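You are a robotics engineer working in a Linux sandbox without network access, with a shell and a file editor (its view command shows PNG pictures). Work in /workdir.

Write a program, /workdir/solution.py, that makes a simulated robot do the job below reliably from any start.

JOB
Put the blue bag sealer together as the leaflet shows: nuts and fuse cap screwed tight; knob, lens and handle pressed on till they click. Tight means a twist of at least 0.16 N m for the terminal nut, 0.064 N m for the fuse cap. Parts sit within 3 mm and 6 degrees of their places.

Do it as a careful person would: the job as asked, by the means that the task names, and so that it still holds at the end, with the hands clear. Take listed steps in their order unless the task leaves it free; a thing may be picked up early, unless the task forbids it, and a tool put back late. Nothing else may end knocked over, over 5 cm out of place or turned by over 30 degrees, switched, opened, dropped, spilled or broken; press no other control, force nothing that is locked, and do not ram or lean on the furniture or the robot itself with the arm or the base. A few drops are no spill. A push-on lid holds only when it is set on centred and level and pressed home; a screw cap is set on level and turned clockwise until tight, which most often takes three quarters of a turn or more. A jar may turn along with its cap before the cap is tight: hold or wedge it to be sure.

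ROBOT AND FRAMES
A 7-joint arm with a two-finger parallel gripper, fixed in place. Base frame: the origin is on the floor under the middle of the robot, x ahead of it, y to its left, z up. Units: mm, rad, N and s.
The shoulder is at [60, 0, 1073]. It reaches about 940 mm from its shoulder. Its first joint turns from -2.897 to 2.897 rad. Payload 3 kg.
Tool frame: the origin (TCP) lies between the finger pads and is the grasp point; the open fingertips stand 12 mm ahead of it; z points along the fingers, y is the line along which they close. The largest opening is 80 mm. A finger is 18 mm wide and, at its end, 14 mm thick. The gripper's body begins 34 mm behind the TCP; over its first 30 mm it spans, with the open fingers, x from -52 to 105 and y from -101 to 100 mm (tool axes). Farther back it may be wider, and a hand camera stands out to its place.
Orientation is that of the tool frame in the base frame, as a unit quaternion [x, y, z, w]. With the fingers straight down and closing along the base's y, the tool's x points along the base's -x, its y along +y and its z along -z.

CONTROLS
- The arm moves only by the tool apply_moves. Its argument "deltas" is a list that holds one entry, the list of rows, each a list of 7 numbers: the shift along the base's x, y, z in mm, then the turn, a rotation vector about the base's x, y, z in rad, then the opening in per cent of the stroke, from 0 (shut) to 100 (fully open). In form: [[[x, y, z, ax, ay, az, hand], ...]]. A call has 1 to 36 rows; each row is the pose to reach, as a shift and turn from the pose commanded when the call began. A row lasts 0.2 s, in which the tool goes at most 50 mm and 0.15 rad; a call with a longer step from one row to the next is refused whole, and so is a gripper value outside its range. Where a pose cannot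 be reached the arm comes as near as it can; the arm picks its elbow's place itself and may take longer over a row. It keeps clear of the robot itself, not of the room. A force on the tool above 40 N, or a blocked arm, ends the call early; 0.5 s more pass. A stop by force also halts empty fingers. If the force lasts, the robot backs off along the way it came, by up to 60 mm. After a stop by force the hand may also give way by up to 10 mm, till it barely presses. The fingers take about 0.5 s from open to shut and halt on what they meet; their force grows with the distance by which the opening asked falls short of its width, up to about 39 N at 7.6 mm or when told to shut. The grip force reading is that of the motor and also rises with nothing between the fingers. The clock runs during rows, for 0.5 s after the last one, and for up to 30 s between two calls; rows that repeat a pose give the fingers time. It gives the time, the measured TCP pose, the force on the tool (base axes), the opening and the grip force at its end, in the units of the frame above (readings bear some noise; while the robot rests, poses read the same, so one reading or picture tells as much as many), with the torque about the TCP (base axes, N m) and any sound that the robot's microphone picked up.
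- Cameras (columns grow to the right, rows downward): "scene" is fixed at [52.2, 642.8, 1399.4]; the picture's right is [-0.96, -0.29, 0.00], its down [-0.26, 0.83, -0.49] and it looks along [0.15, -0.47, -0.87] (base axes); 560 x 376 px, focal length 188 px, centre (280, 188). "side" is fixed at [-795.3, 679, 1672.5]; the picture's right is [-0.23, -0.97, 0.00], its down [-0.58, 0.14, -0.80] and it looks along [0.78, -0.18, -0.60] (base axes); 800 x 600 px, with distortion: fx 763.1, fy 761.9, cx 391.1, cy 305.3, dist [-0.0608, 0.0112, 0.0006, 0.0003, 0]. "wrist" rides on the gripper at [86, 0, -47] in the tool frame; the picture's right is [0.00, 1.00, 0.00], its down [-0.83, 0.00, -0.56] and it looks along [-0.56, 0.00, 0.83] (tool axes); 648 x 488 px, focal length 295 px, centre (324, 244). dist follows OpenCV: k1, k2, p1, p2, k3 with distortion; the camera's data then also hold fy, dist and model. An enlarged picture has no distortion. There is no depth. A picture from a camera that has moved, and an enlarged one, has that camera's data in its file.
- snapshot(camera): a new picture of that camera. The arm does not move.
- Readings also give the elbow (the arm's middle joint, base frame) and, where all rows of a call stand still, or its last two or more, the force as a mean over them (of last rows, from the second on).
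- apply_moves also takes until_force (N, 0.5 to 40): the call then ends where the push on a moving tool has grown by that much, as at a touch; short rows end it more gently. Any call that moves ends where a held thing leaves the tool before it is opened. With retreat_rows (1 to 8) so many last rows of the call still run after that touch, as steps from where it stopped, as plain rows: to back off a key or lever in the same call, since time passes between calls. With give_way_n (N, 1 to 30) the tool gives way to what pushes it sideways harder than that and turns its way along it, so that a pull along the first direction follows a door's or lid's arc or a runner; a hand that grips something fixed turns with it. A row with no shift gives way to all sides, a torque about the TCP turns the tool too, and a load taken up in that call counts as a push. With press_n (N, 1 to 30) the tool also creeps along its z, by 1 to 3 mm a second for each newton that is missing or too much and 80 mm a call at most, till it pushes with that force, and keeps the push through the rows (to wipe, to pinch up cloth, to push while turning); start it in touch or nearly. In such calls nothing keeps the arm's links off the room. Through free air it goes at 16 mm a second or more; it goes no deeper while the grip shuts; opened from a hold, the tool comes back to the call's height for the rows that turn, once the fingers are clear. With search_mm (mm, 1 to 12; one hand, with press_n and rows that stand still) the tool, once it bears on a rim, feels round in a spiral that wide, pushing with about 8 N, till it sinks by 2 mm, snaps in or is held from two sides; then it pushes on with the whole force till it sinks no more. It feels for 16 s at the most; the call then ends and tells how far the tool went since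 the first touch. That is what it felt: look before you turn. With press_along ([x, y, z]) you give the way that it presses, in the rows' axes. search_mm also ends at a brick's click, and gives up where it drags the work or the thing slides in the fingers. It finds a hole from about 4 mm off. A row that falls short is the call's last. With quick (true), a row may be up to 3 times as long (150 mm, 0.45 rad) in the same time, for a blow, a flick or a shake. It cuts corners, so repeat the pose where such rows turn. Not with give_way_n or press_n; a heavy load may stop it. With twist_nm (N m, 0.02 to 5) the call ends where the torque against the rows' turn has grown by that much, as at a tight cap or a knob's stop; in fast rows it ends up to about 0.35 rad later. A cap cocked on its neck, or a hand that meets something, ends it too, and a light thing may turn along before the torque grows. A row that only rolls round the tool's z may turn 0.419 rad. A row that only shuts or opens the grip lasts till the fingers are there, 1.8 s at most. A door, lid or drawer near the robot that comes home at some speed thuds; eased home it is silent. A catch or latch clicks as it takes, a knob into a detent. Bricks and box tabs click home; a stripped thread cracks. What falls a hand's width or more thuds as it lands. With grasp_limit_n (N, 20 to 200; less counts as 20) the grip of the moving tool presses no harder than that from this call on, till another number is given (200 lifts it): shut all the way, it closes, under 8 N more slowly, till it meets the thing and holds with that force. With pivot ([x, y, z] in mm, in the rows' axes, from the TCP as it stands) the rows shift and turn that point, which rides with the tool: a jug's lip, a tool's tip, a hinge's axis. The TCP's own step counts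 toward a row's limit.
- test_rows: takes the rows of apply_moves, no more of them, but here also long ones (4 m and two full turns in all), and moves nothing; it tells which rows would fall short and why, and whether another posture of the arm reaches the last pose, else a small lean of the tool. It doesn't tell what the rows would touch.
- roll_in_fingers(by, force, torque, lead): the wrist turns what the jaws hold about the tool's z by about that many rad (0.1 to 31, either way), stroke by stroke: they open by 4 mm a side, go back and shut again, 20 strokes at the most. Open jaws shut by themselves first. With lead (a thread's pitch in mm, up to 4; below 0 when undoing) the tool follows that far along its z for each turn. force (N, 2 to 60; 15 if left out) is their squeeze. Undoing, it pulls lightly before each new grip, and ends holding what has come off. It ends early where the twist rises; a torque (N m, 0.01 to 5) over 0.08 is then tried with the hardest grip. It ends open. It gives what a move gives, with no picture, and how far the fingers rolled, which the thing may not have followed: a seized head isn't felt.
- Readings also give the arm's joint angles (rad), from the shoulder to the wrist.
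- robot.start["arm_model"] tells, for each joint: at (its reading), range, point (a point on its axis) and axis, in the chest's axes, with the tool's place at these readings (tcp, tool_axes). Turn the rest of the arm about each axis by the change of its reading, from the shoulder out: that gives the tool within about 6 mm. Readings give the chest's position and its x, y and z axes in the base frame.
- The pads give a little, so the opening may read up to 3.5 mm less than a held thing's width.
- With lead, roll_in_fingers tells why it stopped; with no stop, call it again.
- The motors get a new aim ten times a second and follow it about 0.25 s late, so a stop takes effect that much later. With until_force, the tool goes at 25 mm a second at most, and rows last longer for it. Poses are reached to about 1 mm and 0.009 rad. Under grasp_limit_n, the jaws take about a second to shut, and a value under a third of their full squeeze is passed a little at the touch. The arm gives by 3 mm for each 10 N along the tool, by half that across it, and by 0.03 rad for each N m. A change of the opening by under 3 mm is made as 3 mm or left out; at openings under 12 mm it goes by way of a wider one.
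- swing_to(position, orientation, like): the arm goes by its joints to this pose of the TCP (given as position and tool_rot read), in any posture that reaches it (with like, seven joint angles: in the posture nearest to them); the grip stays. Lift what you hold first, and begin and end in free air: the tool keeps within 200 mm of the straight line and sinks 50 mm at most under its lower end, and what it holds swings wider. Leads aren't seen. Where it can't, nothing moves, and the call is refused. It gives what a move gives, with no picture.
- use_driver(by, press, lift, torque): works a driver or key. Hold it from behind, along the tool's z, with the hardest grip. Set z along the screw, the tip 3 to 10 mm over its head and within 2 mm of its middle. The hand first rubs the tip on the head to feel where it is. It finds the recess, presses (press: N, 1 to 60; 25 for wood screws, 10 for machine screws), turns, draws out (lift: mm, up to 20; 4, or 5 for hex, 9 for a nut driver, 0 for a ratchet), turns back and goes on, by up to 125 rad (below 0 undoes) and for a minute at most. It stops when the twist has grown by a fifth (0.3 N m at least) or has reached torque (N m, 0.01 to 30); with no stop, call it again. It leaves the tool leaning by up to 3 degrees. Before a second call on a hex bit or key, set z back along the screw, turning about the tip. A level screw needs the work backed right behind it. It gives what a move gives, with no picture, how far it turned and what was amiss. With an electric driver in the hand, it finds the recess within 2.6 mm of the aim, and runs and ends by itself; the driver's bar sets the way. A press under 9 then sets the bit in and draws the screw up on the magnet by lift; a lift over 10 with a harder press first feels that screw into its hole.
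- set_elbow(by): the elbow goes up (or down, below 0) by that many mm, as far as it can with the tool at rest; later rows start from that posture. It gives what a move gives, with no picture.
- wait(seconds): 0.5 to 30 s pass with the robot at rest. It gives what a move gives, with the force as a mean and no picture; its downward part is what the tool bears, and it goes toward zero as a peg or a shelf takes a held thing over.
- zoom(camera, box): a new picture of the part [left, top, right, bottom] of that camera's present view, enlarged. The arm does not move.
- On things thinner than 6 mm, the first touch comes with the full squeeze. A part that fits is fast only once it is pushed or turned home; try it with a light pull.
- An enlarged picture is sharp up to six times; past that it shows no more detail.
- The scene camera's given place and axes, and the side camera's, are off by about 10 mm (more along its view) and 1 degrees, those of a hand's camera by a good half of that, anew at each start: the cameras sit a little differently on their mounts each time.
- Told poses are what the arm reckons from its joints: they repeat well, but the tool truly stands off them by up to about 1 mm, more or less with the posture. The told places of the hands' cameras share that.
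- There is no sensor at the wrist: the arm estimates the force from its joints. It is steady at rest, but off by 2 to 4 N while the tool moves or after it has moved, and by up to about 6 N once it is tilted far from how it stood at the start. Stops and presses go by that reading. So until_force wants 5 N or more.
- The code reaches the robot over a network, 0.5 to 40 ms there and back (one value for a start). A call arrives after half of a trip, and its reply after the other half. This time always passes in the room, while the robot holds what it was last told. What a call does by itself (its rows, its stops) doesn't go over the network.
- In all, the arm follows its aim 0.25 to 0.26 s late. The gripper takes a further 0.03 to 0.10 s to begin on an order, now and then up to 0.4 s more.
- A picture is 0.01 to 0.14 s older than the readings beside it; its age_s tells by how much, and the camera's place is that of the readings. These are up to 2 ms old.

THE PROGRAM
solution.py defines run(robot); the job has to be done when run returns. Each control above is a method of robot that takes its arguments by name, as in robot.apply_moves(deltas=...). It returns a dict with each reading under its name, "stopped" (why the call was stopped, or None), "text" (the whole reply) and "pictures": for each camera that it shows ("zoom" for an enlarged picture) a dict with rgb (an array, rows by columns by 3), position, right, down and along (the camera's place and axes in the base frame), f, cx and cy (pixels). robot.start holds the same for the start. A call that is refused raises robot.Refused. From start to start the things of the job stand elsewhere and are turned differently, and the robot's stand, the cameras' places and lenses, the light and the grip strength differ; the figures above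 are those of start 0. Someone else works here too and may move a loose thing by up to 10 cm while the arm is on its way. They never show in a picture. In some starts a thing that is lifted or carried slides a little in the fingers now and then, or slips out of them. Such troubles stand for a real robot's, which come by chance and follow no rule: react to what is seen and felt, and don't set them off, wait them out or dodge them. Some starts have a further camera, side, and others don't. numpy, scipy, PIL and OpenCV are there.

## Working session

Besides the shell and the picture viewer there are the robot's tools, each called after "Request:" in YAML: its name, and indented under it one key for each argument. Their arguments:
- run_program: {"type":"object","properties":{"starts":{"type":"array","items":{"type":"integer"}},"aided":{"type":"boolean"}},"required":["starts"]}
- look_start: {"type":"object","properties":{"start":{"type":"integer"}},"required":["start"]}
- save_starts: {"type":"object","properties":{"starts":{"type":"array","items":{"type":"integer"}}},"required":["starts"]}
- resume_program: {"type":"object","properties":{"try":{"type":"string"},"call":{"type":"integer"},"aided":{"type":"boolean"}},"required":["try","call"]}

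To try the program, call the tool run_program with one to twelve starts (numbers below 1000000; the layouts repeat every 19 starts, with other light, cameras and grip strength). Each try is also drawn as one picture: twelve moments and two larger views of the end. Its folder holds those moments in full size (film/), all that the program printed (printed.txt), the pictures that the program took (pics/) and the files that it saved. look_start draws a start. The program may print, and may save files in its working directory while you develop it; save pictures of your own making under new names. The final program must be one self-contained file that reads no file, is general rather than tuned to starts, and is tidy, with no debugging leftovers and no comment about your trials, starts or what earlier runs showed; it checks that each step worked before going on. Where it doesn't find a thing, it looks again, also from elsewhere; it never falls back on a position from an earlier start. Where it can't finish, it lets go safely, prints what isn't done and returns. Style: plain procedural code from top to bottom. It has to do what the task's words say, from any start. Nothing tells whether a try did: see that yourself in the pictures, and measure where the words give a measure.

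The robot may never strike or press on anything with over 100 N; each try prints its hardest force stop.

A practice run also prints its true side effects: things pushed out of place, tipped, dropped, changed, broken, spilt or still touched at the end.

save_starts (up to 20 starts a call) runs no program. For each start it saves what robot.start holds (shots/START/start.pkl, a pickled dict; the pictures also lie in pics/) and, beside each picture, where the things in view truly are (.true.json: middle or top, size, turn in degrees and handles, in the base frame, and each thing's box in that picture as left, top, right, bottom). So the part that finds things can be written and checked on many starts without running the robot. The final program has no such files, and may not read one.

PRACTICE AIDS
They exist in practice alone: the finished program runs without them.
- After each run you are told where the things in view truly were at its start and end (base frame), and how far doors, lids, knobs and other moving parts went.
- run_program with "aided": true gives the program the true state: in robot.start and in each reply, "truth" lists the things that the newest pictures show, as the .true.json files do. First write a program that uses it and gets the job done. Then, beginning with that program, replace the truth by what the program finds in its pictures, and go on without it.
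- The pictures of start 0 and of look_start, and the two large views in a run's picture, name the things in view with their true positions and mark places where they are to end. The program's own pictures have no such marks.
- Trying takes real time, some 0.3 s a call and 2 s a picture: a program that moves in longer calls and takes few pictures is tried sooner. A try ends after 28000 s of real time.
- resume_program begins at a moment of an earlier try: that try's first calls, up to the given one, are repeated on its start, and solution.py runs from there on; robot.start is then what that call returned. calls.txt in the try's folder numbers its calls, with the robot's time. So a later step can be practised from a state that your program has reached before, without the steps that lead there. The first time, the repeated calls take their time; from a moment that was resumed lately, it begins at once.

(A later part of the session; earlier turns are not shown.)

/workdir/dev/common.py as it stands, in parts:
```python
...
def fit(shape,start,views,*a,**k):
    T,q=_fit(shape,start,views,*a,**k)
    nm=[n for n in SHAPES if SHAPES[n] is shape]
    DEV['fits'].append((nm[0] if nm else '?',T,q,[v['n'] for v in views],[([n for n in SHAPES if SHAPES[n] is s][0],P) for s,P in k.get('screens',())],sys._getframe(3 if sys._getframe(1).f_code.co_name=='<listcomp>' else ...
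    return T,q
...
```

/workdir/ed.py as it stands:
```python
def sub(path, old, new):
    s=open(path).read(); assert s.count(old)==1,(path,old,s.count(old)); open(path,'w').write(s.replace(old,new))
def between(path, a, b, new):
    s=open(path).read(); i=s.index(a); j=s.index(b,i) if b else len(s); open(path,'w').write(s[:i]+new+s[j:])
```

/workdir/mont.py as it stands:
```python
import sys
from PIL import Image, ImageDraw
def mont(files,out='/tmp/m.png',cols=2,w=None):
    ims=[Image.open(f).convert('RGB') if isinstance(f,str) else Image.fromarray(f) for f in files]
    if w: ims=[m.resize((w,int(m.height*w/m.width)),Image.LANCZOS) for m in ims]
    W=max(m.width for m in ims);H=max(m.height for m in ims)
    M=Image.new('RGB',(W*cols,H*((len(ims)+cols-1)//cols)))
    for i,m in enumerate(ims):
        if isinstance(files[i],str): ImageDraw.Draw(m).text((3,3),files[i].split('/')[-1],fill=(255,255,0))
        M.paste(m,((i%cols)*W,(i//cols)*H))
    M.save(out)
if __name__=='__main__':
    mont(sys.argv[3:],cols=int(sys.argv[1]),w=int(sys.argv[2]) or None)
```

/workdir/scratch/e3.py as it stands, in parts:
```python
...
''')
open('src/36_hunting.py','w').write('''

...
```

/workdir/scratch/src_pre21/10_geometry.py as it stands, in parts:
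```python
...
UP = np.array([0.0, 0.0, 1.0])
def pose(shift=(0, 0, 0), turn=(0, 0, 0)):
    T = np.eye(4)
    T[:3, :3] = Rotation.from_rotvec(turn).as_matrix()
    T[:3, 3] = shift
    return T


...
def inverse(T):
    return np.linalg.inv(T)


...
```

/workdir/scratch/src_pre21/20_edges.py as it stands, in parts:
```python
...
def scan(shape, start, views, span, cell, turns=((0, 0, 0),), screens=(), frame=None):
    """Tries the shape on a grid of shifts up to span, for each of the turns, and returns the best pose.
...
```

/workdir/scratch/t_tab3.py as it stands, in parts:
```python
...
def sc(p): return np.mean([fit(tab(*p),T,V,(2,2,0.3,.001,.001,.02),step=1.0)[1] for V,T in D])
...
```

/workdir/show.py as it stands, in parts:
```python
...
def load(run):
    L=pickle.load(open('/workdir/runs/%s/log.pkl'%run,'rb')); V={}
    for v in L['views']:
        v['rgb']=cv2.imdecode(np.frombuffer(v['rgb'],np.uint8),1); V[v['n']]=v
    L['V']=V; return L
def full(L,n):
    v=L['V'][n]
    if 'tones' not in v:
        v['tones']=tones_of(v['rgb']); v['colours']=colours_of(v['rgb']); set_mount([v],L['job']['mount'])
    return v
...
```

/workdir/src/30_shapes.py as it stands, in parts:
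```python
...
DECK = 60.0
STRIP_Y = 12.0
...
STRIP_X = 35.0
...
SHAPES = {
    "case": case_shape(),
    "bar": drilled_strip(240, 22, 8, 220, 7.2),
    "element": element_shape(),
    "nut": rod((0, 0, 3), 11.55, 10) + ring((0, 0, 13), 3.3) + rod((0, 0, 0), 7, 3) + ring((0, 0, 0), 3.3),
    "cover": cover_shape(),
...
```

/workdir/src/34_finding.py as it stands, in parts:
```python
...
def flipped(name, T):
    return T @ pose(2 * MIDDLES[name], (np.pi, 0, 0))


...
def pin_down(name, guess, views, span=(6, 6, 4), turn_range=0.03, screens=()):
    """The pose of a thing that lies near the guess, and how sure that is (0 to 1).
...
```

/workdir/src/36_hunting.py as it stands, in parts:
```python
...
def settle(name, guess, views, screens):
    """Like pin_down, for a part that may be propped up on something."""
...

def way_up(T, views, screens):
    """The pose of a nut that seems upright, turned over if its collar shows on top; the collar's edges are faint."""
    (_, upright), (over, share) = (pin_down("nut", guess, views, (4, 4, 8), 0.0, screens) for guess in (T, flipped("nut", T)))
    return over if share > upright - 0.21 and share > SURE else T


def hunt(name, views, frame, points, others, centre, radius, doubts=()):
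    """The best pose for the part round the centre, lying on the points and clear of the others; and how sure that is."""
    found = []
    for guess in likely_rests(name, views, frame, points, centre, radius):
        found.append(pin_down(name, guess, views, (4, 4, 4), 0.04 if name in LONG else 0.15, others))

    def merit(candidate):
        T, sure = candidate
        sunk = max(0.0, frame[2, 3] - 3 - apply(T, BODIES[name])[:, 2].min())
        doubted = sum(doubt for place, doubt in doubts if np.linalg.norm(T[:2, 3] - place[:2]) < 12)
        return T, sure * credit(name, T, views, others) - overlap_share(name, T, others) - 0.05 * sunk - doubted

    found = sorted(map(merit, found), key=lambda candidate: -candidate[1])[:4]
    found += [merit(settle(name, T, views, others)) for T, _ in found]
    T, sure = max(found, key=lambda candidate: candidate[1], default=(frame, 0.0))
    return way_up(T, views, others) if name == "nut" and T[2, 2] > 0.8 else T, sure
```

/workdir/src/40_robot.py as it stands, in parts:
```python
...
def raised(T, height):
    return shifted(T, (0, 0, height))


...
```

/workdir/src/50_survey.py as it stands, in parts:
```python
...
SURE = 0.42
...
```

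```bash
cd /workdir && cat dev/common.py && cat show.py && tail -60 runs/035_start108/dev.txt
```

```text
# ======== DEV ========
import pickle,time,os,sys,traceback,re
np.set_printoptions(suppress=True,linewidth=200,precision=1)
NAME={'blue sealer case':'case','insulating bar':'bar','heating element':'element','clamp rail':'rail','strip cover':'cover','ceramic fuse':'fuse','blue pressure arm':'arm','hinge pin':'pin','terminal nut':'nut','fuse cap':'cap','timer knob':'knob','lamp lens':'lens','arm handle':'handle','knob tray':'tray'}
DEV=dict(n=0,views=[],fits=[],job=None,truth=None,log=open('dev.txt','w'),base=0,t0=time.time())
def say(*a,**k): print(*a,file=DEV['log'],flush=True,**k)
class Spy:
    def __init__(s,r): s.r=r; s.start=r.start; s.Refused=r.Refused
    def __getattr__(s,k):
        f=getattr(s.r,k)
        def g(**a):
            o=f(**a); DEV['n']+=1
            if DEV['n']>DEV.get('calls',1400) or time.time()-DEV['t0']>DEV.get('limit',2400): raise RuntimeError('dev guard')
            if o.get('truth') is not None: DEV['truth']=o['truth']
            if k not in('snapshot','zoom'):
                opt={x:y for x,y in a.items() if x!='deltas'}
                txt=[l for l in o['text'].split('\n') if not l.split(':')[0].strip() in('t','position','tool_rot','wrist_force','ft_torque','width','finger_force','joint angles','elbow','mean force','chest position','chest axes',"joints allow a turn about the tool's z of",'truth','','stops so far')]
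                if k!='apply_moves' or o['stopped'] or txt or DEV.get('all'):
                    j=DEV['job']; p=apply(inverse(j['case']),o['position']) if j and j.get('case') is not None and 'position' in o else ''
                    t=' '.join(txt).replace("the force on the tool changed by as much as was asked; the commanded pose now lies on the row's line, as far along as the tool got",'touch')
                    say('  #%d'%DEV['n'],k[:5],opt,p,'F',o.get('wrist_force'),'w',o.get('width'),'|',t[:420])
            return o
        return g
_take=take_view
def take_view(job):
    v=_take(job); v['n']=DEV['n']; DEV['last']=v
    w={k:x for k,x in v.items() if k not in('tones','colours','free','rgb')}; w['rgb']=cv2.imencode('.jpg',v['rgb'],[1,95,cv2.IMWRITE_JPEG_SAMPLING_FACTOR,cv2.IMWRITE_JPEG_SAMPLING_FACTOR_444])[1].tobytes(); w['truth']=DEV['truth']; DEV['views'].append(w)
    return v
_fit=fit
def fit(shape,start,views,*a,**k):
    T,q=_fit(shape,start,views,*a,**k)
    nm=[n for n in SHAPES if SHAPES[n] is shape]
    DEV['fits'].append((nm[0] if nm else '?',T,q,[v['n'] for v in views],[([n for n in SHAPES if SHAPES[n] is s][0],P) for s,P in k.get('screens',())],sys._getframe(3 if sys._getframe(1).f_code.co_name=='<listcomp>' else 1).f_code.co_name))
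    return T,q
def rel(T,ref):
    if T is None or ref is None: return 'None'
    D=inverse(ref)@T; return '%s %s'%(D[:3,3],(turn_of(D)*1000).round(0).astype(int))
def shares(k): return ' '.join('%.2f'%f[2] for f in DEV['fits'][k:])
def truth(job,*names):
    tr=DEV['truth']
    if tr is None: return
    for t in tr:
        if NAME.get(t['name']) in names:
            say('   TRUE',t['name'],apply(inverse(job['case']),t['centre']),'yaw',round(t['yaw']-np.degrees(yaw_of(job['case']))),'tilt',t['tilt'],np.array(t['foot_top_z'])-702)
def save_state(job,tag):
    if not os.path.exists('overview.pkl'): pickle.dump([{k:x for k,x in v.items() if k not in('tones','colours','free')} for v in job['overview']],open('overview.pkl','wb'))
    pickle.dump({k:v for k,v in job.items() if k not in('robot','reading','overview')},open('state_%s.pkl'%tag,'wb')); say('== state',tag,'after call',DEV['n'],'t',job['reading']['t'],'real',int(time.time()-DEV['t0']))
def dump():
    pickle.dump(dict(views=DEV['views'],fits=DEV['fits'],job={k:v for k,v in DEV['job'].items() if k not in('robot','reading','overview')}),open('log.pkl','wb'))
def resume(robot,path,call=0):
    robot=Spy(robot); job=pickle.load(open('/workdir/runs/'+path,'rb')); job.update(robot=robot,reading=robot.start); DEV['job']=job; DEV['n']=call
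    for t in job['things']: t.setdefault('set_downs',0); t.setdefault('jammed',False)
    job['overview']=pickle.load(open('/workdir/runs/'+path.split('/')[0]+'/overview.pkl','rb'))
    for v in job['overview']: v.update(tones=tones_of(v['rgb']),colours=colours_of(v['rgb']))
    set_mount(job['overview'],job['mount']); return job
def wrapf(name,before=None,after=None):
    f=globals()[name]
    def g(job,*a,**k):
        c=before(job,*a) if before else None
        k0=len(DEV['fits']); r=f(job,*a,**k)
        if after: after(job,r,c,k0,*a)
        return r
    globals()[name]=g
wrapf('see_held',lambda j,*a:j['held'].copy(),lambda j,r,c,k,p,v:say('   held#%d'%v['n'],r,shares(k),rel(j['held'],c),'w',j['reading']['width']))
wrapf('see_case',lambda j,*a:j['case'].copy(),lambda j,r,c,k,v,*a:say('   case#%d'%v['n'],r,shares(k),rel(j['case'],c)))
wrapf('look_closely',lambda j,p,v:p['pose'].copy(),lambda j,r,c,k,p,v:say('   look#%d'%v[-1]['n'],r,shares(k),rel(p['pose'],c),'at',rel(p['pose'],j['case'])))
wrapf('grip_part',None,lambda j,r,c,k,p:say('  grip',r,'w',j['reading']['width'],'force',j['reading']['finger_force'],'at',rel(tool_pose(j),j['case']).split(']')[0],'heading %.2f'%wrap(heading_of(tool_pose(j))-yaw_of(j['case'])),'wrist %.2f'%wrist_angle(tool_pose(j))))
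wrapf('inspect',None,lambda j,r,c,k,p:(say('  INSPECT',p['name'],r,shares(k),rel(p['pose'],j['case']@p['seat'])),truth(j,p['name'])))
wrapf('see_at_seat',None,lambda j,r,c,k,p:say('   seat#%d'%DEV['n'],None if r is None else round(r,1),shares(k),rel(p['pose'],j['case']@p['seat'])))
def grip_text(j,p,r):
    h=p['pose']@r['hand']; o=min(80,r['width']+ROOM)
    return '%s %s cost %.0f lean/roll %.2f %.2f pitch %.2f head %.2f swing %.1f gap %.1f low %.1f'%(r['hand'][:3,3],'direct' if r['direct'] else '!! REGRASP',r['cost'],np.arctan2(r['held'][0,2],-r['held'][2,2]),(r['widest']-r['width']-.6)*2/r['width'],np.arcsin(h[2,0]),wrap(heading_of(h)-yaw_of(j['case'])),r['swing'],clearance(h,o,obstacles(j,p),r['width']-4),lowest_point(h,o)-j['case'][2,3])
wrapf('choose_grip',lambda j,p:time.time(),lambda j,r,c,k,p:say('   choice',grip_text(j,p,r) if r else '!! NONE','%.1fs'%(time.time()-c)))
wrapf('hunt_round',lambda j,*a:time.time(),lambda j,r,c,k,p,v,s,rad:say('   hunt',[x['n'] for x in v],s,int(rad),'-> %.2f'%r[1],rel(r[0],j['case']),'slant %.2f'%slant_of(p['name'],r[0][2,:3]),'%.1fs'%(time.time()-c)))
wrapf('set_down',None,lambda j,r,c,k,p:say('  !! SET_DOWN at',apply(inverse(j['case']),tool_pose(j)[:3,3]),'hand z',tool_pose(j)[2,:3].round(2).tolist(),'slant %.2f'%slant_of(p['name'],(tool_pose(j)@j['held'])[2,:3]),'low %.1f'%(apply(tool_pose(j)@j['held'],BODIES[p['name']])[:,2].min()-j['case'][2,3])))
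wrapf('transport',lambda j,p,t:time.time(),lambda j,r,c,k,p,t:say('   transport',r,apply(inverse(j['case']),tool_pose(j)[:3,3]),'%.1fs'%(time.time()-c)))
wrapf('set_on',None,lambda j,r,c,k,p:say('  set_on',r,off_seat(j,p,tool_pose(j)@j['held'])))
wrapf('look_for',lambda j,p:say('  !! LOOK_FOR',p['label']),lambda j,r,c,k,p:(say('  found',rel(p['pose'],j['case'])),truth(j,p['name'])))
wrapf('look_for_case',lambda j:say('  !! LOOK_FOR_CASE'))
wrapf('spot_loose_things',None,lambda j,r,c,k,v:say('  spotted',[(t['name'],None if t['pose'] is None else (*apply(inverse(j['case']),t['pose'][:3,3]).round().astype(int).tolist(),round(float(wrap(yaw_of(t['pose'])-yaw_of(j['case']))),2))) for t in j['things'] if not t['done']]))
wrapf('fit_part',lambda j,p:(save_state(j,str([q is p for q in j['parts']].index(True))),say('##',p['label'])))
_new=new_job
def new_job(robot):
    DEV['job']=_new(Spy(robot)); return DEV['job']
_run=run
def run(robot):
    try: _run(robot)
    except Exception: say(traceback.format_exc()); raise
    finally: dump()
wrapf('see_arm',None,lambda j,r,c,k,v,s:say('   arm#%d'%v['n'],shares(k),rel(named(j,'arm')['pose'],j['case']@named(j,'arm')['seat'])))
wrapf('settle_rail',lambda j,p:say('  !! SETTLE_RAIL'))
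wrapf('shove',lambda j,p:p['pose'].copy(),lambda j,r,c,k,p:say('  !! SHOVE',r,apply(inverse(j['case']),c[:3,3]),apply(inverse(j['case']),p['pose'][:3,3])))
wrapf('tray_stays',None,lambda j,r,c,k,p:say('   !! tray#%d'%DEV['n'],r,shares(k),rel(named(j,'tray')['pose'],j['case']),[(t['name'],t['foot_top_z'],apply(inverse(j['case']),t['centre']).round().tolist()) for t in DEV['truth'] or [] if t['name'] in('knob tray','timer knob','hinge pin')]))
import sys,pickle,cv2,numpy as np,glob
exec(''.join(open(f).read() for f in sorted(glob.glob('/workdir/src/*.py'))))
from mont import mont
def load(run):
    L=pickle.load(open('/workdir/runs/%s/log.pkl'%run,'rb')); V={}
    for v in L['views']:
        v['rgb']=cv2.imdecode(np.frombuffer(v['rgb'],np.uint8),1); V[v['n']]=v
    L['V']=V; return L
def full(L,n):
    v=L['V'][n]
    if 'tones' not in v:
        v['tones']=tones_of(v['rgb']); v['colours']=colours_of(v['rgb']); set_mount([v],L['job']['mount'])
    return v
def draw(v,items,crop=None,size=640):
    pts=[seen_edges(v,SHAPES[n],T,1.0,sc)['pixels'] for n,T,sc in items]
    H,W=v['rgb'].shape[:2]; x0,y0,x1,y1=0,0,W,H
    if crop and len(pts) and len(pts[-1]):
        c=(pts[-1].min(0)+pts[-1].max(0))/2; h=max(45,(pts[-1].max(0)-pts[-1].min(0)).max()/2+15)
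        x0,y0=int(max(0,c[0]-h*1.33)),int(max(0,c[1]-h)); x1,y1=int(min(W,c[0]+h*1.33)),int(min(H,c[1]+h))
    s=min(size/(x1-x0),size*.753/(y1-y0)); im=cv2.resize(v['rgb'][y0:y1,x0:x1],None,fx=s,fy=s,interpolation=cv2.INTER_CUBIC)
    for k,p in enumerate(pts):
        for q in (p+.5-(x0,y0))*s: cv2.circle(im,(int(q[0]),int(q[1])),0 if s<1.5 else 1,[(0,255,0),(255,0,255),(255,255,0),(0,255,255)][k%4],-1)
    cv2.putText(im,str(v['n']),(5,18),0,.6,(255,255,0),2); return im
if __name__=='__main__':
    L=load(sys.argv[1]); out=[]
    for a in sys.argv[2:]:
        n,*nm=a.split(':'); v=full(L,int(n))
        F=[f for f in L['fits'] if f[3][-1]==int(n) and f[0]!='?' and (not nm or f[0]==nm[0])][-3:]
        print(n,[(f[0],round(f[2],2),f[5]) for f in F])
        out.append(draw(v,[(f[0],f[1],[(SHAPES[s],P) for s,P in f[4]]) for f in F],bool(nm)))
    mont(out,cols=2)
   case#381 True 0.66 0.66 [-0.2 -0.2 -0. ] [ 0  0 -1]
  #382 apply {'until_force': 8.0} [64.4 12.2 73.3] F [-0.8, -0.7, 2.2] w 27.6 | stopped in row 6: touch
   held#383 True 0.39 0.28 [ 0.2 -0.   0. ] [0 1 0] w 27.6
  set_on True [0.5 0.4 2.7]
   case#388 True 0.73 0.73 [-0.5 -0.3  0.1] [ 0  0 -1]
   seat#388 8.3 0.73 0.73 0.44 0.64 [0.2 2.7 4.4] [  3 -41 -17]
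   case#390 True 0.72 0.72 [0.1 0.  0.1] [0 0 0]
   seat#390 9.3 0.72 0.72 0.50 0.80 [ 0.4  5.8 -1.7] [-3 29 24]
  INSPECT cover False 0.73 0.73 0.44 0.64 0.72 0.72 0.50 0.80 [ 0.4  5.8 -1.7] [-3 29 24]
   TRUE strip cover [34.2 13.  73.6] yaw 0 tilt 180 [69. 79.]
   choice [-80.5   0.   20. ] direct cost 32 lean/roll -0.03 0.00 pitch -0.00 head 0.02 swing 0.0 gap 2.1 low 69.6 6.4s
   look#392 True 0.62 0.53 0.64 [-0.8 -3.9  0. ] [ 19 -35 -20] at [34.7 13.9 59.4] [16 -6  4]
   choice [30. -0. 12.] direct cost 73 lean/roll -0.00 0.00 pitch 0.01 head -3.14 swing 0.0 gap -1.2 low 58.9 16.1s
   look#395 True 0.45 0.44 0.42 [0.3 0.2 2.5] [0 0 1] at [35.  14.1 61.9] [16 -6  4]
  !! SHOVE False [35.  14.1 61.9] [35.  14.1 61.9]
  grip True w 27.6 force 32.9 at [65.3 14.2 74.  heading -3.14 wrist 0.86
   held#400 True 0.35 0.39 [0. 0. 0.] [0 0 0] w 27.6
   transport True [ 65.6  12.4 104.4] 0.6s
   held#402 True 0.31 0.29 [0. 0. 0.] [0 0 0] w 27.6
   case#402 True 0.78 0.76 [0.5 0.5 0.1] [0 0 2]
   held#404 True 0.37 0.35 [0.4 0.2 1.2] [ 0 -2 10] w 27.6
   case#404 True 0.61 0.61 [-0.1 -0.1 -0.1] [0 0 1]
   held#406 True 0.38 0.34 [-0.3 -0.1  0.3] [0 7 3] w 27.6
   case#406 True 0.66 0.66 [-0.1 -0.1  0. ] [0 0 0]
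   held#408 True 0.39 0.39 [-0.1 -0.1  0.1] [0 3 2] w 27.6
   case#408 True 0.68 0.68 [ 0.4  0.1 -0. ] [0 0 0]
   held#410 True 0.39 0.32 [ 0. -0.  0.] [0 0 0] w 27.6
   case#410 True 0.68 0.68 [-0.3 -0.  -0.2] [0 0 0]
   held#412 True 0.40 0.30 [-0.2 -0.   0.1] [0 2 1] w 27.6
  set_on True [-0.2 -0.1  2.7]
   case#417 True 0.75 0.75 [-0.6 -0.3  0.3] [ 0  0 -2]
   seat#417 13.0 0.75 0.75 0.34 0.62 [-5.1  1.4  5. ] [ -4 -64 -38]
   case#419 True 0.73 0.73 [ 0.3  0.3 -0.1] [0 0 0]
   seat#419 16.7 0.73 0.73 0.47 0.63 [0.7 1.1 5.7] [  5 108  57]
  INSPECT cover False 0.75 0.75 0.34 0.62 0.73 0.73 0.47 0.63 [0.7 1.1 5.7] [  5 108  57]
   TRUE strip cover [34.8 11.9 73.7] yaw 0 tilt 180 [69. 79.]
   choice [-80.   0.  10.] direct cost 6 lean/roll -0.00 0.00 pitch 0.11 head 0.06 swing 0.0 gap 4.5 low 72.1 0.2s
   look#421 True 0.35 0.56 0.57 [-5.5 -0.6 -0.7] [ 25 -77 -57] at [30.2 12.1 66.7] [29 32 -1]
   choice [30.  0. 10.] direct cost 6 lean/roll -0.00 0.00 pitch -0.03 head 3.14 swing 0.0 gap 0.9 low 62.4 0.2s
   look#424 True 0.36 0.41 0.47 [ 4.3 -0.7 -4.3] [ 62 -21   0] at [34.4 11.6 62.2] [92 11 -3]
  #426 apply {'until_force': 8.0} [64.6 10.7 75. ] F [-0.5, 0.1, 3.0] w 38.1 | stopped in row 7: touch
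  grip True w 28.3 force 33.1 at [65.5 10.  74.5 heading 3.14 wrist 0.86
   held#430 True 0.31 0.28 [0. 0. 0.] [0 0 0] w 28.3
   transport True [ 66.4  12.2 105.5] 0.5s
   held#432 True 0.29 0.23 [0. 0. 0.] [0 0 0] w 28.3
   case#432 True 0.78 0.79 [0.3 1.5 0.1] [0 0 8]
   held#434 False 0.19 0.27 [0. 0. 0.] [0 0 0] w 28.3
   case#434 True 0.60 0.60 [ 0.  -0.3 -0.1] [0 0 1]
   held#436 False 0.22 0.27 [0. 0. 0.] [0 0 0] w 28.3
   case#436 True 0.57 0.57 [0.2 0.3 0.1] [0 0 0]
   held#438 True 0.31 0.28 [0. 0. 0.] [0 0 0] w 28.3
   case#438 True 0.58 0.58 [-0.3 -0.  -0.1] [0 0 0]
   held#440 True 0.30 0.29 [0. 0. 0.] [0 0 0] w 28.3
   case#440 True 0.59 0.59 [ 0.  -0.2  0.1] [0 0 0]
   held#442 True 0.41 0.41 [0.2 0.3 1.7] [-1 -4  2] w 28.3
  set_on True [0.1 1.1 1.7]
   case#447 True 0.73 0.73 [-0.5 -0.2 -0.3] [ 0  0 -1]
   seat#447 1.9 0.73 0.73 0.74 0.67 [ 0.4  1.5 -0.1] [-10  -2   3]
  INSPECT cover True 0.73 0.73 0.74 0.67 [ 0.4  1.5 -0.1] [-10  -2   3]
   TRUE strip cover [35.8  9.9 74. ] yaw 1 tilt 180 [69. 79.]
```

```bash
cd /workdir && cat src/10_geometry.py && sed -n 100,276p src/20_edges.py && cat dev/drop.py dev/skip.py && cat scratch/t_flip.py
```

```text
import cv2
import numpy as np
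from scipy.optimize import least_squares
from scipy.spatial.transform import Rotation


# ---------------------------------------------------------------- poses (4 x 4 matrices, mm and rad)

UP = np.array([0.0, 0.0, 1.0])


def pose(shift=(0, 0, 0), turn=(0, 0, 0)):
    T = np.eye(4)
    T[:3, :3] = Rotation.from_rotvec(turn).as_matrix()
    T[:3, 3] = shift
    return T


def level_pose(place, yaw):
    return pose(place, (0, 0, yaw))


def inverse(T):
    return np.linalg.inv(T)


def apply(T, points):
    return np.asarray(points, float) @ T[:3, :3].T + T[:3, 3]


def yaw_of(T):
    return np.arctan2(T[1, 0], T[0, 0])


def turn_of(T):
    return Rotation.from_matrix(T[:3, :3]).as_rotvec()


def wrap(angle):
    return (angle + np.pi) % (2 * np.pi) - np.pi


def unit(vectors):
    return vectors / np.maximum(np.linalg.norm(vectors, axis=-1, keepdims=True), 1e-9)


def grid_of(*axes):
    return np.array(np.meshgrid(*axes)).reshape(len(axes), -1).T


    """Which points have a solid of the shape, grown by the margin, between them and the eye."""
    rays = eye - points
    rays = np.where(np.abs(rays) < 1e-9, 1e-9, rays)
    covered = np.zeros(len(points), bool)
    for kind, start, *rest in shape:
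        if kind == "box":
            a, b = (start - margin - points) / rays, (rest[0] + margin - points) / rays
            near, far = np.minimum(a, b).max(axis=1), np.maximum(a, b).min(axis=1)
        elif kind == "rod":
            radius, length, axis = rest
            across = [(axis + 1) % 3, (axis + 2) % 3]
            offset, ray = (points - start)[:, across], rays[:, across]
            square, mixed = (ray ** 2).sum(axis=1), (offset * ray).sum(axis=1)
            root = np.sqrt(np.maximum(mixed ** 2 - square * ((offset ** 2).sum(axis=1) - (radius + margin) ** 2), 0))
            a = (start[axis] - margin - points[:, axis]) / rays[:, axis]
            b = (start[axis] + length + margin - points[:, axis]) / rays[:, axis]
            near = np.maximum((-mixed - root) / square, np.minimum(a, b))
            far = np.minimum((-mixed + root) / square, np.maximum(a, b))
        else:
            continue
        covered |= (far > np.maximum(near, 0)) & (near < 1)
    return covered


# ---------------------------------------------------------------- fitting a shape to pictures
# A view holds a picture ("rgb", with "tones" for edges and "colours"), its lens ("f", "centre"), the camera's
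# pose ("camera") and the shapes that may stand in the way ("screens": pairs of shape and pose).

def tones_of(rgb):
    red, green, blue = cv2.split(cv2.GaussianBlur(rgb.astype(np.float32), (0, 0), 0.8))
    return cv2.merge([(red + 2 * green + blue) / 4, 0.8 * (red - green), 0.7 * (blue - green)])


def colours_of(rgb):
    red, green, blue = cv2.split(np.log(cv2.GaussianBlur(rgb.astype(np.float32), (0, 0), 1.0) + 4))
    colours = cv2.merge([green, red - green, blue - green])
    tint = np.linalg.norm(colours[::4, ::4, 1:], axis=2)
    return colours - np.median(colours[::4, ::4][tint <= max(0.3, np.percentile(tint, 10))], axis=0)


def project(view, points):
    local = apply(inverse(view["camera"]), points)
    depth = np.maximum(local[..., 2:], 1.0)
    return local[..., :2] / depth * view["f"] + view["centre"]


def in_picture(view, pixels, border=4):
    height, width = view["rgb"].shape[:2]
    return ((pixels > border) & (pixels < (width - 1 - border, height - 1 - border))).all(axis=-1)


def sample(image, pixels):
    pixels = np.asarray(pixels, np.float32)
    values = cv2.remap(image, pixels.reshape(len(pixels), -1, 2), None, cv2.INTER_LINEAR,
                       borderMode=cv2.BORDER_REPLICATE)
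    return values.reshape(pixels.shape[:-1] + image.shape[2:])


def seen_edges(view, shape, T, step, screens=()):
    """The shape's visible edge points (in its own frame), their pixels, and the edges' normals there."""
    eye = view["camera"][:3, 3]
    own_eye = apply(inverse(T), eye)
    points, ways, owners = outline(shape, own_eye, step)
    placed = apply(T, points)
    pixels = project(view, placed)
    along = project(view, apply(T, points + 0.1 * ways)) - pixels
    scale = view["f"] / np.linalg.norm(placed - eye, axis=1)
    keep = in_picture(view, pixels) & (np.linalg.norm(along, axis=1) > 0.02 * scale)
    keep &= ~hidden(shape, points, own_eye, -0.12)
    for other, place in list(view["screens"]) + list(screens):
        back = inverse(place)
        keep &= ~hidden(other, apply(back, placed), apply(back, eye), 0.0)
    along = unit(along[keep])
    return {"view": view, "points": points[keep], "pixels": pixels[keep], "owners": owners[keep],
            "normals": np.c_[-along[:, 1], along[:, 0]], "scale": scale[keep]}


def contrast_across(edges, reach):
    """The picture's contrast at whole-pixel offsets of -reach to reach across each edge point."""
    normals = edges["normals"][:, None, None, :]
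    offsets = np.arange(-reach - 1, reach + 2)[None, :, None, None]
    sideways = np.array([-2.0, -1.0, 0.0, 1.0, 2.0])[None, None, :, None] * normals[..., ::-1] * (1, -1)
    profile = sample(edges["view"]["tones"], edges["pixels"][:, None, None, :] + offsets * normals + sideways)
    profile = profile.mean(axis=2)
    return np.linalg.norm(profile[:, 2:] - profile[:, :-2], axis=2) / 2


def edge_candidates(edges, reach):
    """The three most marked edges across each point: their offsets in pixels and their weights."""
    contrast = contrast_across(edges, reach + 1)
    before, middle, after = contrast[:, :-2], contrast[:, 1:-1], contrast[:, 2:]
    floor = np.maximum(1.5, 0.2 * middle.max(axis=1, keepdims=True))
    strength = np.where((middle >= before) & (middle > after) & (middle > floor), middle, 0)
    offsets = np.arange(-reach, reach + 1) + 0.5 * (after - before) / np.maximum(2 * middle - before - after, 1e-6)
    best = np.argsort(-strength, axis=1)[:, :3]
    strength = np.take_along_axis(strength, best, axis=1)
    return np.take_along_axis(offsets, best, axis=1), strength ** 2 / (strength ** 2 + 16.0)


def edge_motion(edges, T):
    """Pixels that each edge point moves across its edge per mm and rad of the shape's own motion."""
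    motion = []
    for change in np.diag([0.1, 0.1, 0.1, 1e-3, 1e-3, 1e-3]):
        moved = project(edges["view"], apply(T @ pose(change[:3], change[3:]), edges["points"]))
        motion.append(((moved - edges["pixels"]) * edges["normals"]).sum(axis=1) / change.sum())
    return np.array(motion).T


def fit(shape, start, views, freedom, reach=2.0, step=1.5, screens=(), ends=0.0):
    """Moves the shape onto the edges in the views. Freedom is the expected error of the start pose
    along and about the shape's own axes, reach the distance in mm over which edges attract it.
    Returns the pose and the share of the outline that lies on an edge, in which the edges across
    the shape's x axis count more by the weight "ends"."""
    T, share = start, 0.0
    stiffness = 1 / np.maximum(np.array(freedom, float), 1e-6) ** 2
    for width in np.geomspace(reach, 0.25, 5):
        found = []
        for view in views:
            edges = seen_edges(view, shape, T, step, screens)
            if len(edges["points"]):
                spread = np.maximum(width * edges["scale"], 1.0)
                found.append((*edge_candidates(edges, int(1.5 * np.median(spread)) + 2), edge_motion(edges, T),
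                              spread, np.hypot(0.6, 0.15 * edges["scale"])))
        if not found:
            return start, 0.0
        offsets, strength, motion, spread, noise = (np.concatenate(part) for part in zip(*found))
        gone = inverse(start) @ T
        gone, change = np.r_[gone[:3, 3], turn_of(gone)], np.zeros(6)
        for _ in range(6):
            gap = offsets - (motion @ change)[:, None]
            weight = strength * np.exp(-(gap / spread[:, None]) ** 2)
            weight /= (weight.sum(axis=1, keepdims=True) + 0.2) * (4 * noise[:, None] ** 2)
            change = np.linalg.solve(motion.T @ (motion * weight.sum(axis=1)[:, None]) + np.diag(stiffness),
                                     motion.T @ (weight * offsets).sum(axis=1) - stiffness * gone)
        T = T @ pose(change[:3], change[3:])
        across = motion[:, 0] ** 2 / np.maximum((motion[:, :3] ** 2).sum(axis=1), 1e-9)
        share = float(np.average((strength * (np.abs(gap) < 1.5 * noise[:, None])).max(axis=1), weights=1 + ends * across))
    return T, share


def fit_near_or_far(shape, near, far, view, freedom, screens, step=1.5):
    """Fits the shape from the pose that is expected and from another one, which has to do clearly better."""
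    fits = [fit(shape, start, [view], freedom, step=step, screens=screens) for start in (near, far)]
    return fits[1] if fits[1][1] > max(fits[0][1] + 0.08, 0.45) else fits[0]


def edge_field(tones, spread):
    """How clearly edges run, and which way (as a doubled angle), within about so many pixels of each pixel."""
    tones = cv2.GaussianBlur(tones, (0, 0), 0.5 + 0.25 * spread)
    dx, dy = (cv2.Sobel(tones, cv2.CV_32F, *order, scale=(1 + 0.4 * spread) / 8) for order in ((1, 0), (0, 1)))
    xx, yy, xy = (cv2.GaussianBlur(product.sum(axis=2), (0, 0), 0.6 * spread) for product in (dx * dx, dy * dy, dx * dy))
    return np.dstack([xx - yy, 2 * xy]) / (xx + yy + 12.0)[..., None]


def scan(shape, start, views, span, cell, turns=((0, 0, 0),), screens=(), frame=None):
    """Tries the shape on a grid of shifts up to span, for each of the turns, and returns the best pose.
    Shifts and turns are along and about the frame's axes, or else the shape's own."""
    frame = start if frame is None else frame
    axes = [np.arange(-np.ceil(half / cell), np.ceil(half / cell) + 1) * cell for half in span]
    shifts = grid_of(*axes) @ frame[:3, :3].T
    fields, best = {}, (-np.inf, start)
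    for turn in turns:
        T, score = frame @ pose(turn=turn) @ inverse(frame) @ start, np.zeros(len(shifts))
        for number, view in enumerate(views):
            edges = seen_edges(view, shape, T, 1.5, screens)
            if len(edges["points"]) < 8:
                continue
            if number not in fields:
                fields[number] = edge_field(view["tones"], max(1.0, 0.6 * cell * np.median(edges["scale"])))
            some = slice(None, None, 1 + len(edges["points"]) // 250)
            across, along = edges["normals"][some].T
            pixels = project(view, apply(T, edges["points"][some])[:, None] + shifts)
            field = sample(fields[number], pixels) * in_picture(view, pixels)[..., None]
            score += (field[..., 0].T @ (across ** 2 - along ** 2) + field[..., 1].T @ (2 * across * along)) / len(across)
        if score.max() > best[0]:
            best = (score.max(), pose(shifts[score.argmax()]) @ T)
    return best[1]

# forced drops: opens the fingers part way along the first carry of a part
DEV.update(calls=2200,limit=3300,dropped=[],rng=None)
DROP_P=dict(bar=.5,element=.8,nut=.3,cover=.8,rail=.4,fuse=.7,cap=.7,knob=.7,lens=.7,arm=.7,pin=.7,handle=.7)
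_transport=transport; _follow=follow
def transport(job,part,target):
    global follow
    if DEV['rng'] is None: DEV['rng']=np.random.default_rng(int(abs(job['mount'][:3,3]).sum()*1e4))
    if part['label'] in DEV['dropped'] or not part['direct']: return _transport(job,part,target)
    DEV['dropped'].append(part['label']); frac=DEV['rng'].uniform(.1,.95)
    if DEV['rng'].uniform()>DROP_P[part['name']]: return _transport(job,part,target)
    def cut(job,poses,**k):
        n=max(1,int(frac*(len(poses)-2)))
        if not _follow(job,poses[:n],**k): return False
        job['opening']=min(100,(job['width']+14)/.8); _follow(job,poses[n:n+2])
        set_opening(job,0); say('  !! DROP',part['label'],'at',apply(inverse(job['case']),tool_pose(job)[:3,3]),'call',DEV['n']); save_state(job,'d%d'%len(DEV['dropped'])); return False
    follow=cut
    try: return _transport(job,part,target)
    finally: follow=_follow

def run(robot):
    job=new_job(robot); groups=[0,0,0,0,0,0,0,1,1,2,3,4,4,4]; dead=set()
    try:
        survey(job)
        for g,part in zip(groups,job['parts']):
            if g in dead: continue
            try: fit_part(job,part)
            except Trouble as t:
                say('TROUBLE',t); print('TROUBLE',t); dead.add(g)
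                if job['held'] is not None: give_up_hold(job,part)
        if job["parts"][-1]["done"]: centre_arm(job)
        clear_away(job); say('END',[p['label'] for p in job['parts'] if not p['done']],'real',int(time.time()-DEV['t0']))
    except Exception: say(traceback.format_exc())
    finally: dump()
exec(open('/workdir/scratch/hl.py').read())
for h in hunts(sys.argv[1]):
    if h['name'] not in sys.argv[2].split(',') or h['radius']>40: continue
    job,part,views=setup(h); name=h['name']; t0=time.time()
    T,sure=hunt_round(job,part,views,h['spot'],h['radius'])
    sc=[(SHAPES[n],P) for n,P in other_things(job,part) if n in('case',)]
    res=[]
    for G in (T,flipped(name,T)):
        G,s=pin_down(name,G,views,(4,4,8),0.0,sc); n=sum(len(seen_edges(v,SHAPES[name],G,1.5,sc)['points']) for v in views)
        res.append('%s %.2f n%d z%.1f'%('up' if G[2,2]>.5 else 'dn' if G[2,2]<-.5 else 'sd',s,n,apply(G,BODIES[name])[:,2].min()-job['case'][2,3]))
    print(h['run'],name,h['views'][0],'%.2f'%sure,judge(job,name,views,T),res,'%.0fs'%(time.time()-t0),flush=True)
```

```bash
cd /workdir && cat > scratch/t_inv.py <<'E'
exec(open('/workdir/show.py').read().split("if __name__")[0])
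import re,os
def test(run):
    if not os.path.exists('/workdir/runs/%s/log.pkl'%run): return
    L=load(run)
    for k,f in enumerate(L['fits']):
        if f[0]=='cover' and f[5]=='see_at_seat' and L['fits'][k-1][0]=='case':
            v=full(L,f[3][-1]); case=max(L['fits'][k-2:k],key=lambda f:f[2])[1]; sc=[(SHAPES[s],P) for s,P in f[4]]
            seat=sc[0][1]@pose((STRIP_X,STRIP_Y,DECK+1)); fr=(2,2,2,.01,.02,.02)
            up=fit(SHAPES['cover'],seat,[v],fr,screens=sc)
            g=scan(SHAPES['cover'],flipped('cover',raised(seat,8)),[v],(4,4,0),1.0,np.outer(np.linspace(-.03,.03,7),UP),sc)
            dn=fit(SHAPES['cover'],g,[v],(2,2,.5,.01,.005,.02),screens=sc)
            print(run,v['n'],'up %.2f'%up[1],(inverse(seat)@up[0])[:3,3].round(1),'dn %.2f'%dn[1],(inverse(seat)@dn[0])[:3,3].round(1),flush=True)
for p in sys.argv[1:]:
    for r in sorted(glob.glob('/workdir/runs/'+p)): test(os.path.basename(r))
E
./py scratch/t_inv.py '035_*' '029_*' '028_*' '024_*'; ./py show.py 035_start108 447:cover 388:cover 417:cover 419:cover
```

```text
447 [('cover', 0.74, 'fit_near_or_far'), ('cover', 0.67, 'fit_near_or_far')]
388 [('cover', 0.44, 'fit_near_or_far'), ('cover', 0.64, 'fit_near_or_far')]
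417 [('cover', 0.34, 'fit_near_or_far'), ('cover', 0.62, 'fit_near_or_far')]
419 [('cover', 0.47, 'fit_near_or_far'), ('cover', 0.63, 'fit_near_or_far')]
```

View /tmp/m.png

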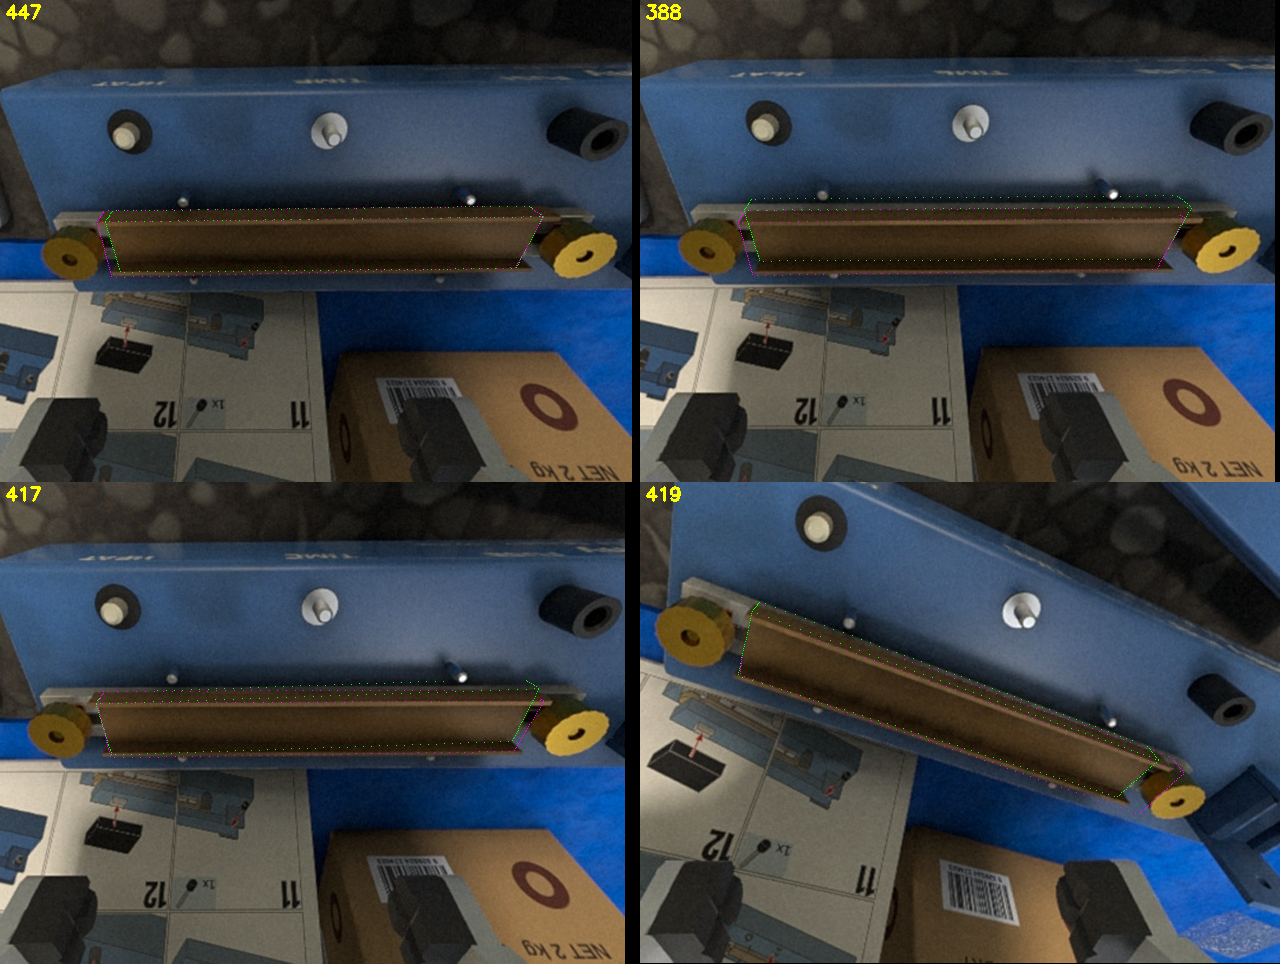

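```bash
cd /workdir && sed -i "s/f\[5\]=='see_at_seat' and L\['fits'\]\[k-1\]\[0\]=='case'/f[5]=='fit_near_or_far' and L['fits'][k-1][0]=='case' and L['fits'][k-1][3]==f[3]/" scratch/t_inv.py && ./py scratch/t_inv.py '035_*' '029_*' '028_*' '024_*'
```

```text
035_start108 360 up 0.70 [-0.5  3.3 -0.1] dn 0.71 [-0.6 -1.2 17.7]
035_start108 362 up 0.71 [-0.5  2.8  0.1] dn 0.70 [-0.6 -1.2 17.9]
035_start108 388 up 0.43 [-0.3 -0.9 -0.2] dn 0.76 [-0.7  0.5 17.7]
035_start108 390 up 0.50 [-2.2  0.7 -2.7] dn 0.74 [-0.7  0.5 17.7]
035_start108 417 up 0.39 [-0.9  3.   0.2] dn 0.71 [-0.6 -0.3 17.7]
035_start108 419 up 0.47 [-1.5  1.1  2.6] dn 0.73 [-0.6 -0.2 17.7]
035_start108 447 up 0.74 [ 0.3  1.5 -0.2] dn 0.72 [ 0.3 -3.  17.8]
029_start112 220 up 0.84 [-0.3  1.2 -0.1] dn 0.41 [-0.3 -2.8 18.1]
029_start113 236 up 0.90 [ 0.9  0.5 -0. ] dn 0.45 [ 1.  -3.9 18.1]
029_start114 239 up 0.87 [-0.8  0.2 -0.2] dn 0.45 [-0.9 -3.9 18. ]
029_start115 216 up 0.83 [ 0.2  0.6 -0.1] dn 0.40 [ 0.3 -3.9 18.1]
029_start116 216 up 0.74 [-0.1  0.8 -0. ] dn 0.37 [ 0.1 -3.5 18.1]
029_start117 215 up 0.91 [-0.8 -0.2 -0.2] dn 0.44 [-0.9 -4.3 18. ]
029_start118 216 up 0.84 [ 1.6  0.9 -0. ] dn 0.41 [ 1.8 -3.4 18.1]
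029_start119 214 up 0.85 [-0.1 -0.5 -0.2] dn 0.41 [-0.1 -4.5 18. ]
028_start106 257 up 0.43 [-1.6 -3.9  7.7] dn 0.26 [ 4.7 -4.3 18.1]
028_start106 259 up 0.44 [-0.5 -3.5  6.5] dn 0.26 [ 1.2 -4.2 17.7]
028_start106 299 up 0.94 [0.2 1.9 0. ] dn 0.46 [ 0.5 -2.1 18.1]
028_start107 311 up 0.33 [-1.8 -0.1  1. ] dn 0.81 [-0.3  0.5 17.6]
028_start107 313 up 0.60 [-0.8  2.1  2.2] dn 0.82 [-0.4  0.5 17.6]
028_start107 361 up 0.32 [-0.7  0.5  1.1] dn 0.79 [ 1.   0.9 17.5]
028_start107 363 up 0.58 [0.5 2.4 2.5] dn 0.81 [ 1.1  0.9 17.6]
028_start107 443 up 0.65 [-2.6  1.7  2. ] dn 0.79 [-0.4 -0.3 17.6]
028_start107 445 up 0.79 [-0.4  3.3 -0.2] dn 0.78 [-0.5 -0.3 17.7]
028_start107 474 up 0.84 [ 0.4  1.2 -0.2] dn 0.84 [ 0.3 -2.7 17.7]
028_start108 300 up 0.27 [-2.2 -0.1  1.1] dn 0.73 [-0.2 -0.  17.7]
028_start108 302 up 0.48 [-1.4  0.8  3.3] dn 0.79 [-0.3  0.  17.7]
028_start108 331 up 0.49 [-0.3 -1.2 -0.5] dn 0.76 [-1.1  0.  17.7]
028_start108 333 up 0.36 [-2.8 -1.8 -0.7] dn 0.78 [-1.1  0.  17.7]
028_start108 361 up 0.37 [ 0.8 -0.7 -0.3] dn 0.78 [ 0.5  1.6 17.6]
028_start108 363 up 0.54 [-2.3  2.4 -3.7] dn 0.77 [ 0.4  1.6 17.6]
028_start108 390 up 0.40 [ 2.2 -0.6 -0.9] dn 0.75 [ 1.1  0.  17.7]
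028_start108 392 up 0.46 [0.  0.7 3.4] dn 0.76 [ 1.1  0.  17.6]
024_start40 220 up 0.72 [ 0.5 -0.4 -0.1] dn 0.35 [ 0.6 -4.8 18.1]
024_start41 214 up 0.87 [-0.2 -0.3 -0.2] dn 0.43 [-0.1 -5.  17.9]
024_start44 233 up 0.83 [ 0.   0.3 -0.2] dn 0.41 [ 0.2 -3.4 18. ]
024_start51 214 up 0.84 [-0.3 -0.8 -0.2] dn 0.41 [-0.2 -5.1 18. ]
024_start55 214 up 0.85 [ 0.2 -0.6 -0.1] dn 0.43 [ 0.1 -5.  18.1]
024_start56 222 up 0.89 [-0.4  0.7 -0.1] dn 0.43 [-0.3 -4.1 18.2]
024_start58 217 up 0.87 [-0.7  0.4 -0.1] dn 0.43 [-0.7 -4.2 18.1]
024_start68 211 up 0.86 [-0.4 -0.3 -0. ] dn 0.42 [-0.2 -4.6 18.2]
```

```bash
cd /workdir && cat > /tmp/e.py <<'E'
from ed import *
sub('src/36_hunting.py','''def way_up(T, views, screens):
    """The pose of a nut that seems upright, turned over if its collar shows on top; the collar's edges are faint."""
    (_, upright), (over, share) = (pin_down("nut", guess, views, (4, 4, 8), 0.0, screens) for guess in (T, flipped("nut", T)))
    return over if share > upright - 0.21 and share > SURE else T
''','''def way_up(name, T, views, screens):
    """The pose of a part that seems upright, turned over if the faint edges of a nut's collar or the cover's lips show on top."""
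    if name not in ("nut", "cover") or T[2, 2] < 0.8:
        return T
    _, upright = pin_down(name, T, views, (4, 4, 8), 0.0, screens)
    over, _ = pin_down(name, flipped(name, T), views, (4, 4, 8), 0.0, screens)
    over, share = settle(name, over, views, screens) if name == "cover" else (over, _)
    return over if share > upright - 0.21 and share > SURE else T
''')
sub('src/36_hunting.py','''    return way_up(T, views, others) if name == "nut" and T[2, 2] > 0.8 else T, sure''','''    return way_up(name, T, views, others), sure''')
E
./py /tmp/e.py; cat scratch/hl.py scratch/t_h.py; grep -n "hunt\|TRUE\|DROP\|SET_DOWN" runs/035_start108/dev.txt | head -40
```

```text
# offline access to the hunts of forced-drop runs
import sys,re,glob,time,os
sys.argv=sys.argv
from show import *
np.set_printoptions(suppress=True,linewidth=200,precision=1)
NAME={'insulating bar':'bar','heating element':'element','clamp rail':'rail','strip cover':'cover','ceramic fuse':'fuse','blue pressure arm':'arm','hinge pin':'pin','terminal nut':'nut','fuse cap':'cap','timer knob':'knob','lamp lens':'lens','arm handle':'handle'}
def hunts(pattern):
    out=[]
    for d in sorted(glob.glob('/workdir/runs/'+pattern)):
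        if not os.path.exists(d+'/dev.txt'): continue
        state=None; k=None
        for l in open(d+'/dev.txt'):
            m=re.match(r'== state (\S+) after',l)
            if m:
                state=m[1]
                if state.isdigit(): k=int(state)
            m=re.match(r'\s+hunt \[(.*?)\] \[(.*?)\] (\d+) -> (\S+)',l)
            if m: out.append(dict(run=d.split('/')[-1],state=state,k=k,name=STEPS[k][0],views=[int(x) for x in m[1].split(',')],spot=np.array(m[2].split(),float),radius=int(m[3]),old=float(m[4])))
    return out
_L={}
def setup(h):
    if h['run'] not in _L: _L.clear(); _L[h['run']]=load(h['run'])
    L=_L[h['run']]; job=pickle.load(open('/workdir/runs/%s/state_%s.pkl'%(h['run'],h['state']),'rb'))
    for t in job['things']: t.setdefault('set_downs',0)
    part=job['parts'][h['k']]; part['pose']=None
    return job,part,[full(L,n) for n in h['views']]
def true_near(job,name,views,place):
    c=[t for v in views for t in v['truth'] or [] if NAME.get(t['name'])==name]
    return min(c,key=lambda t:np.linalg.norm(np.array(t['centre'])-place)) if c else None
def judge(job,name,views,T):
    mid=apply(T,MIDDLES[name]); t=true_near(job,name,views,mid)
    if t is None: return 'no truth'
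    tilt=np.degrees(tilt_of(T)) if name!='pin' else np.degrees(np.arccos(T[2,1]))
    return 'err %5.1f tilt %3d/%3d at %s'%(np.linalg.norm(mid-t['centre']),tilt,t['tilt'],apply(inverse(job['case']),t['centre']).round())
exec(open('/workdir/scratch/hl.py').read())
H=[h for h in hunts(sys.argv[1]) if h['name'] in sys.argv[2].split(',')]
pick=[int(x) for x in sys.argv[3].split(',')] if len(sys.argv)>3 else None
ims=[]
for h in H:
    if pick and h['views'][0] not in pick: continue
    if pick: pick.remove(h['views'][0]); pick.append(-1)
    job,part,views=setup(h); name=h['name']; t0=time.time()
    T,sure=hunt_round(job,part,views,h['spot'],h['radius'])
    print(h['run'][4:],name,h['views'][0],h['radius'],'%.2f (was %.2f)'%(sure,h['old']),'col %.2f'%colour_share(name,T,views),judge(job,name,views,T),'%.0fs'%(time.time()-t0),flush=True)
    if os.environ.get('PIC'): ims+= [draw(v,[(name,T,[])],True,size=330) for v in views]
if ims: mont(ims,out=os.environ['PIC'],cols=3)
4:   hunt [264, 266, 268] [-222.1  -37.5    0. ] 70 -> 0.75 [-233.1  -91.1   23.2] [ 682 3058   -3] slant 3.13 9.2s
5:   hunt [270, 272, 274] [-233.1  -91.1   18.3] 26 -> 0.80 [-233.   -90.7   22.5] [ 681 3058   -2] slant 3.13 7.6s
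7:   TRUE strip cover [-233.3  -90.2   17. ] yaw -25 tilt 179 [12. 23.]
16:  !! SET_DOWN at [-331.8  -65.9   99.4] hand z [-0.0, -0.98, -0.18] slant 1.75 low 82.5
18:   hunt [291, 293, 295] [-331.   -56.8    0. ] 70 -> 0.70 [-332.   -75.5   22.4] [-3138   142     3] slant 3.14 7.0s
19:   hunt [297, 299, 301] [-332.   -75.5   17.5] 26 -> 0.70 [-331.8  -75.3   21.9] [-3138   142     3] slant 3.14 6.3s
21:   TRUE strip cover [-332.6  -74.7   17. ] yaw -5 tilt 180 [12. 22.]
30:  !! SET_DOWN at [-331.7  -66.6   99.6] hand z [0.0, -0.98, -0.18] slant 1.75 low 82.9
32:   hunt [317, 319, 321] [-330.9  -57.8    0. ] 70 -> 0.63 [-328.4  -37.3   12.9] [310 -46 -93] slant 0.31 7.9s
33:   hunt [323, 325, 327] [-328.7  -38.8   17.5] 26 -> 0.59 [-328.8  -36.1    9. ] [ -19 -374 3032] slant 0.25 6.5s
35:   TRUE strip cover [-329.9  -39.4   20.9] yaw -5 tilt 161 [12. 30.]
61:   TRUE strip cover [34.2 11.7 73.6] yaw 0 tilt 180 [69. 79.]
87:   TRUE strip cover [34.2 13.  73.6] yaw 0 tilt 180 [69. 79.]
113:   TRUE strip cover [34.8 11.9 73.7] yaw 0 tilt 180 [69. 79.]
137:   TRUE strip cover [35.8  9.9 74. ] yaw 1 tilt 180 [69. 79.]
```

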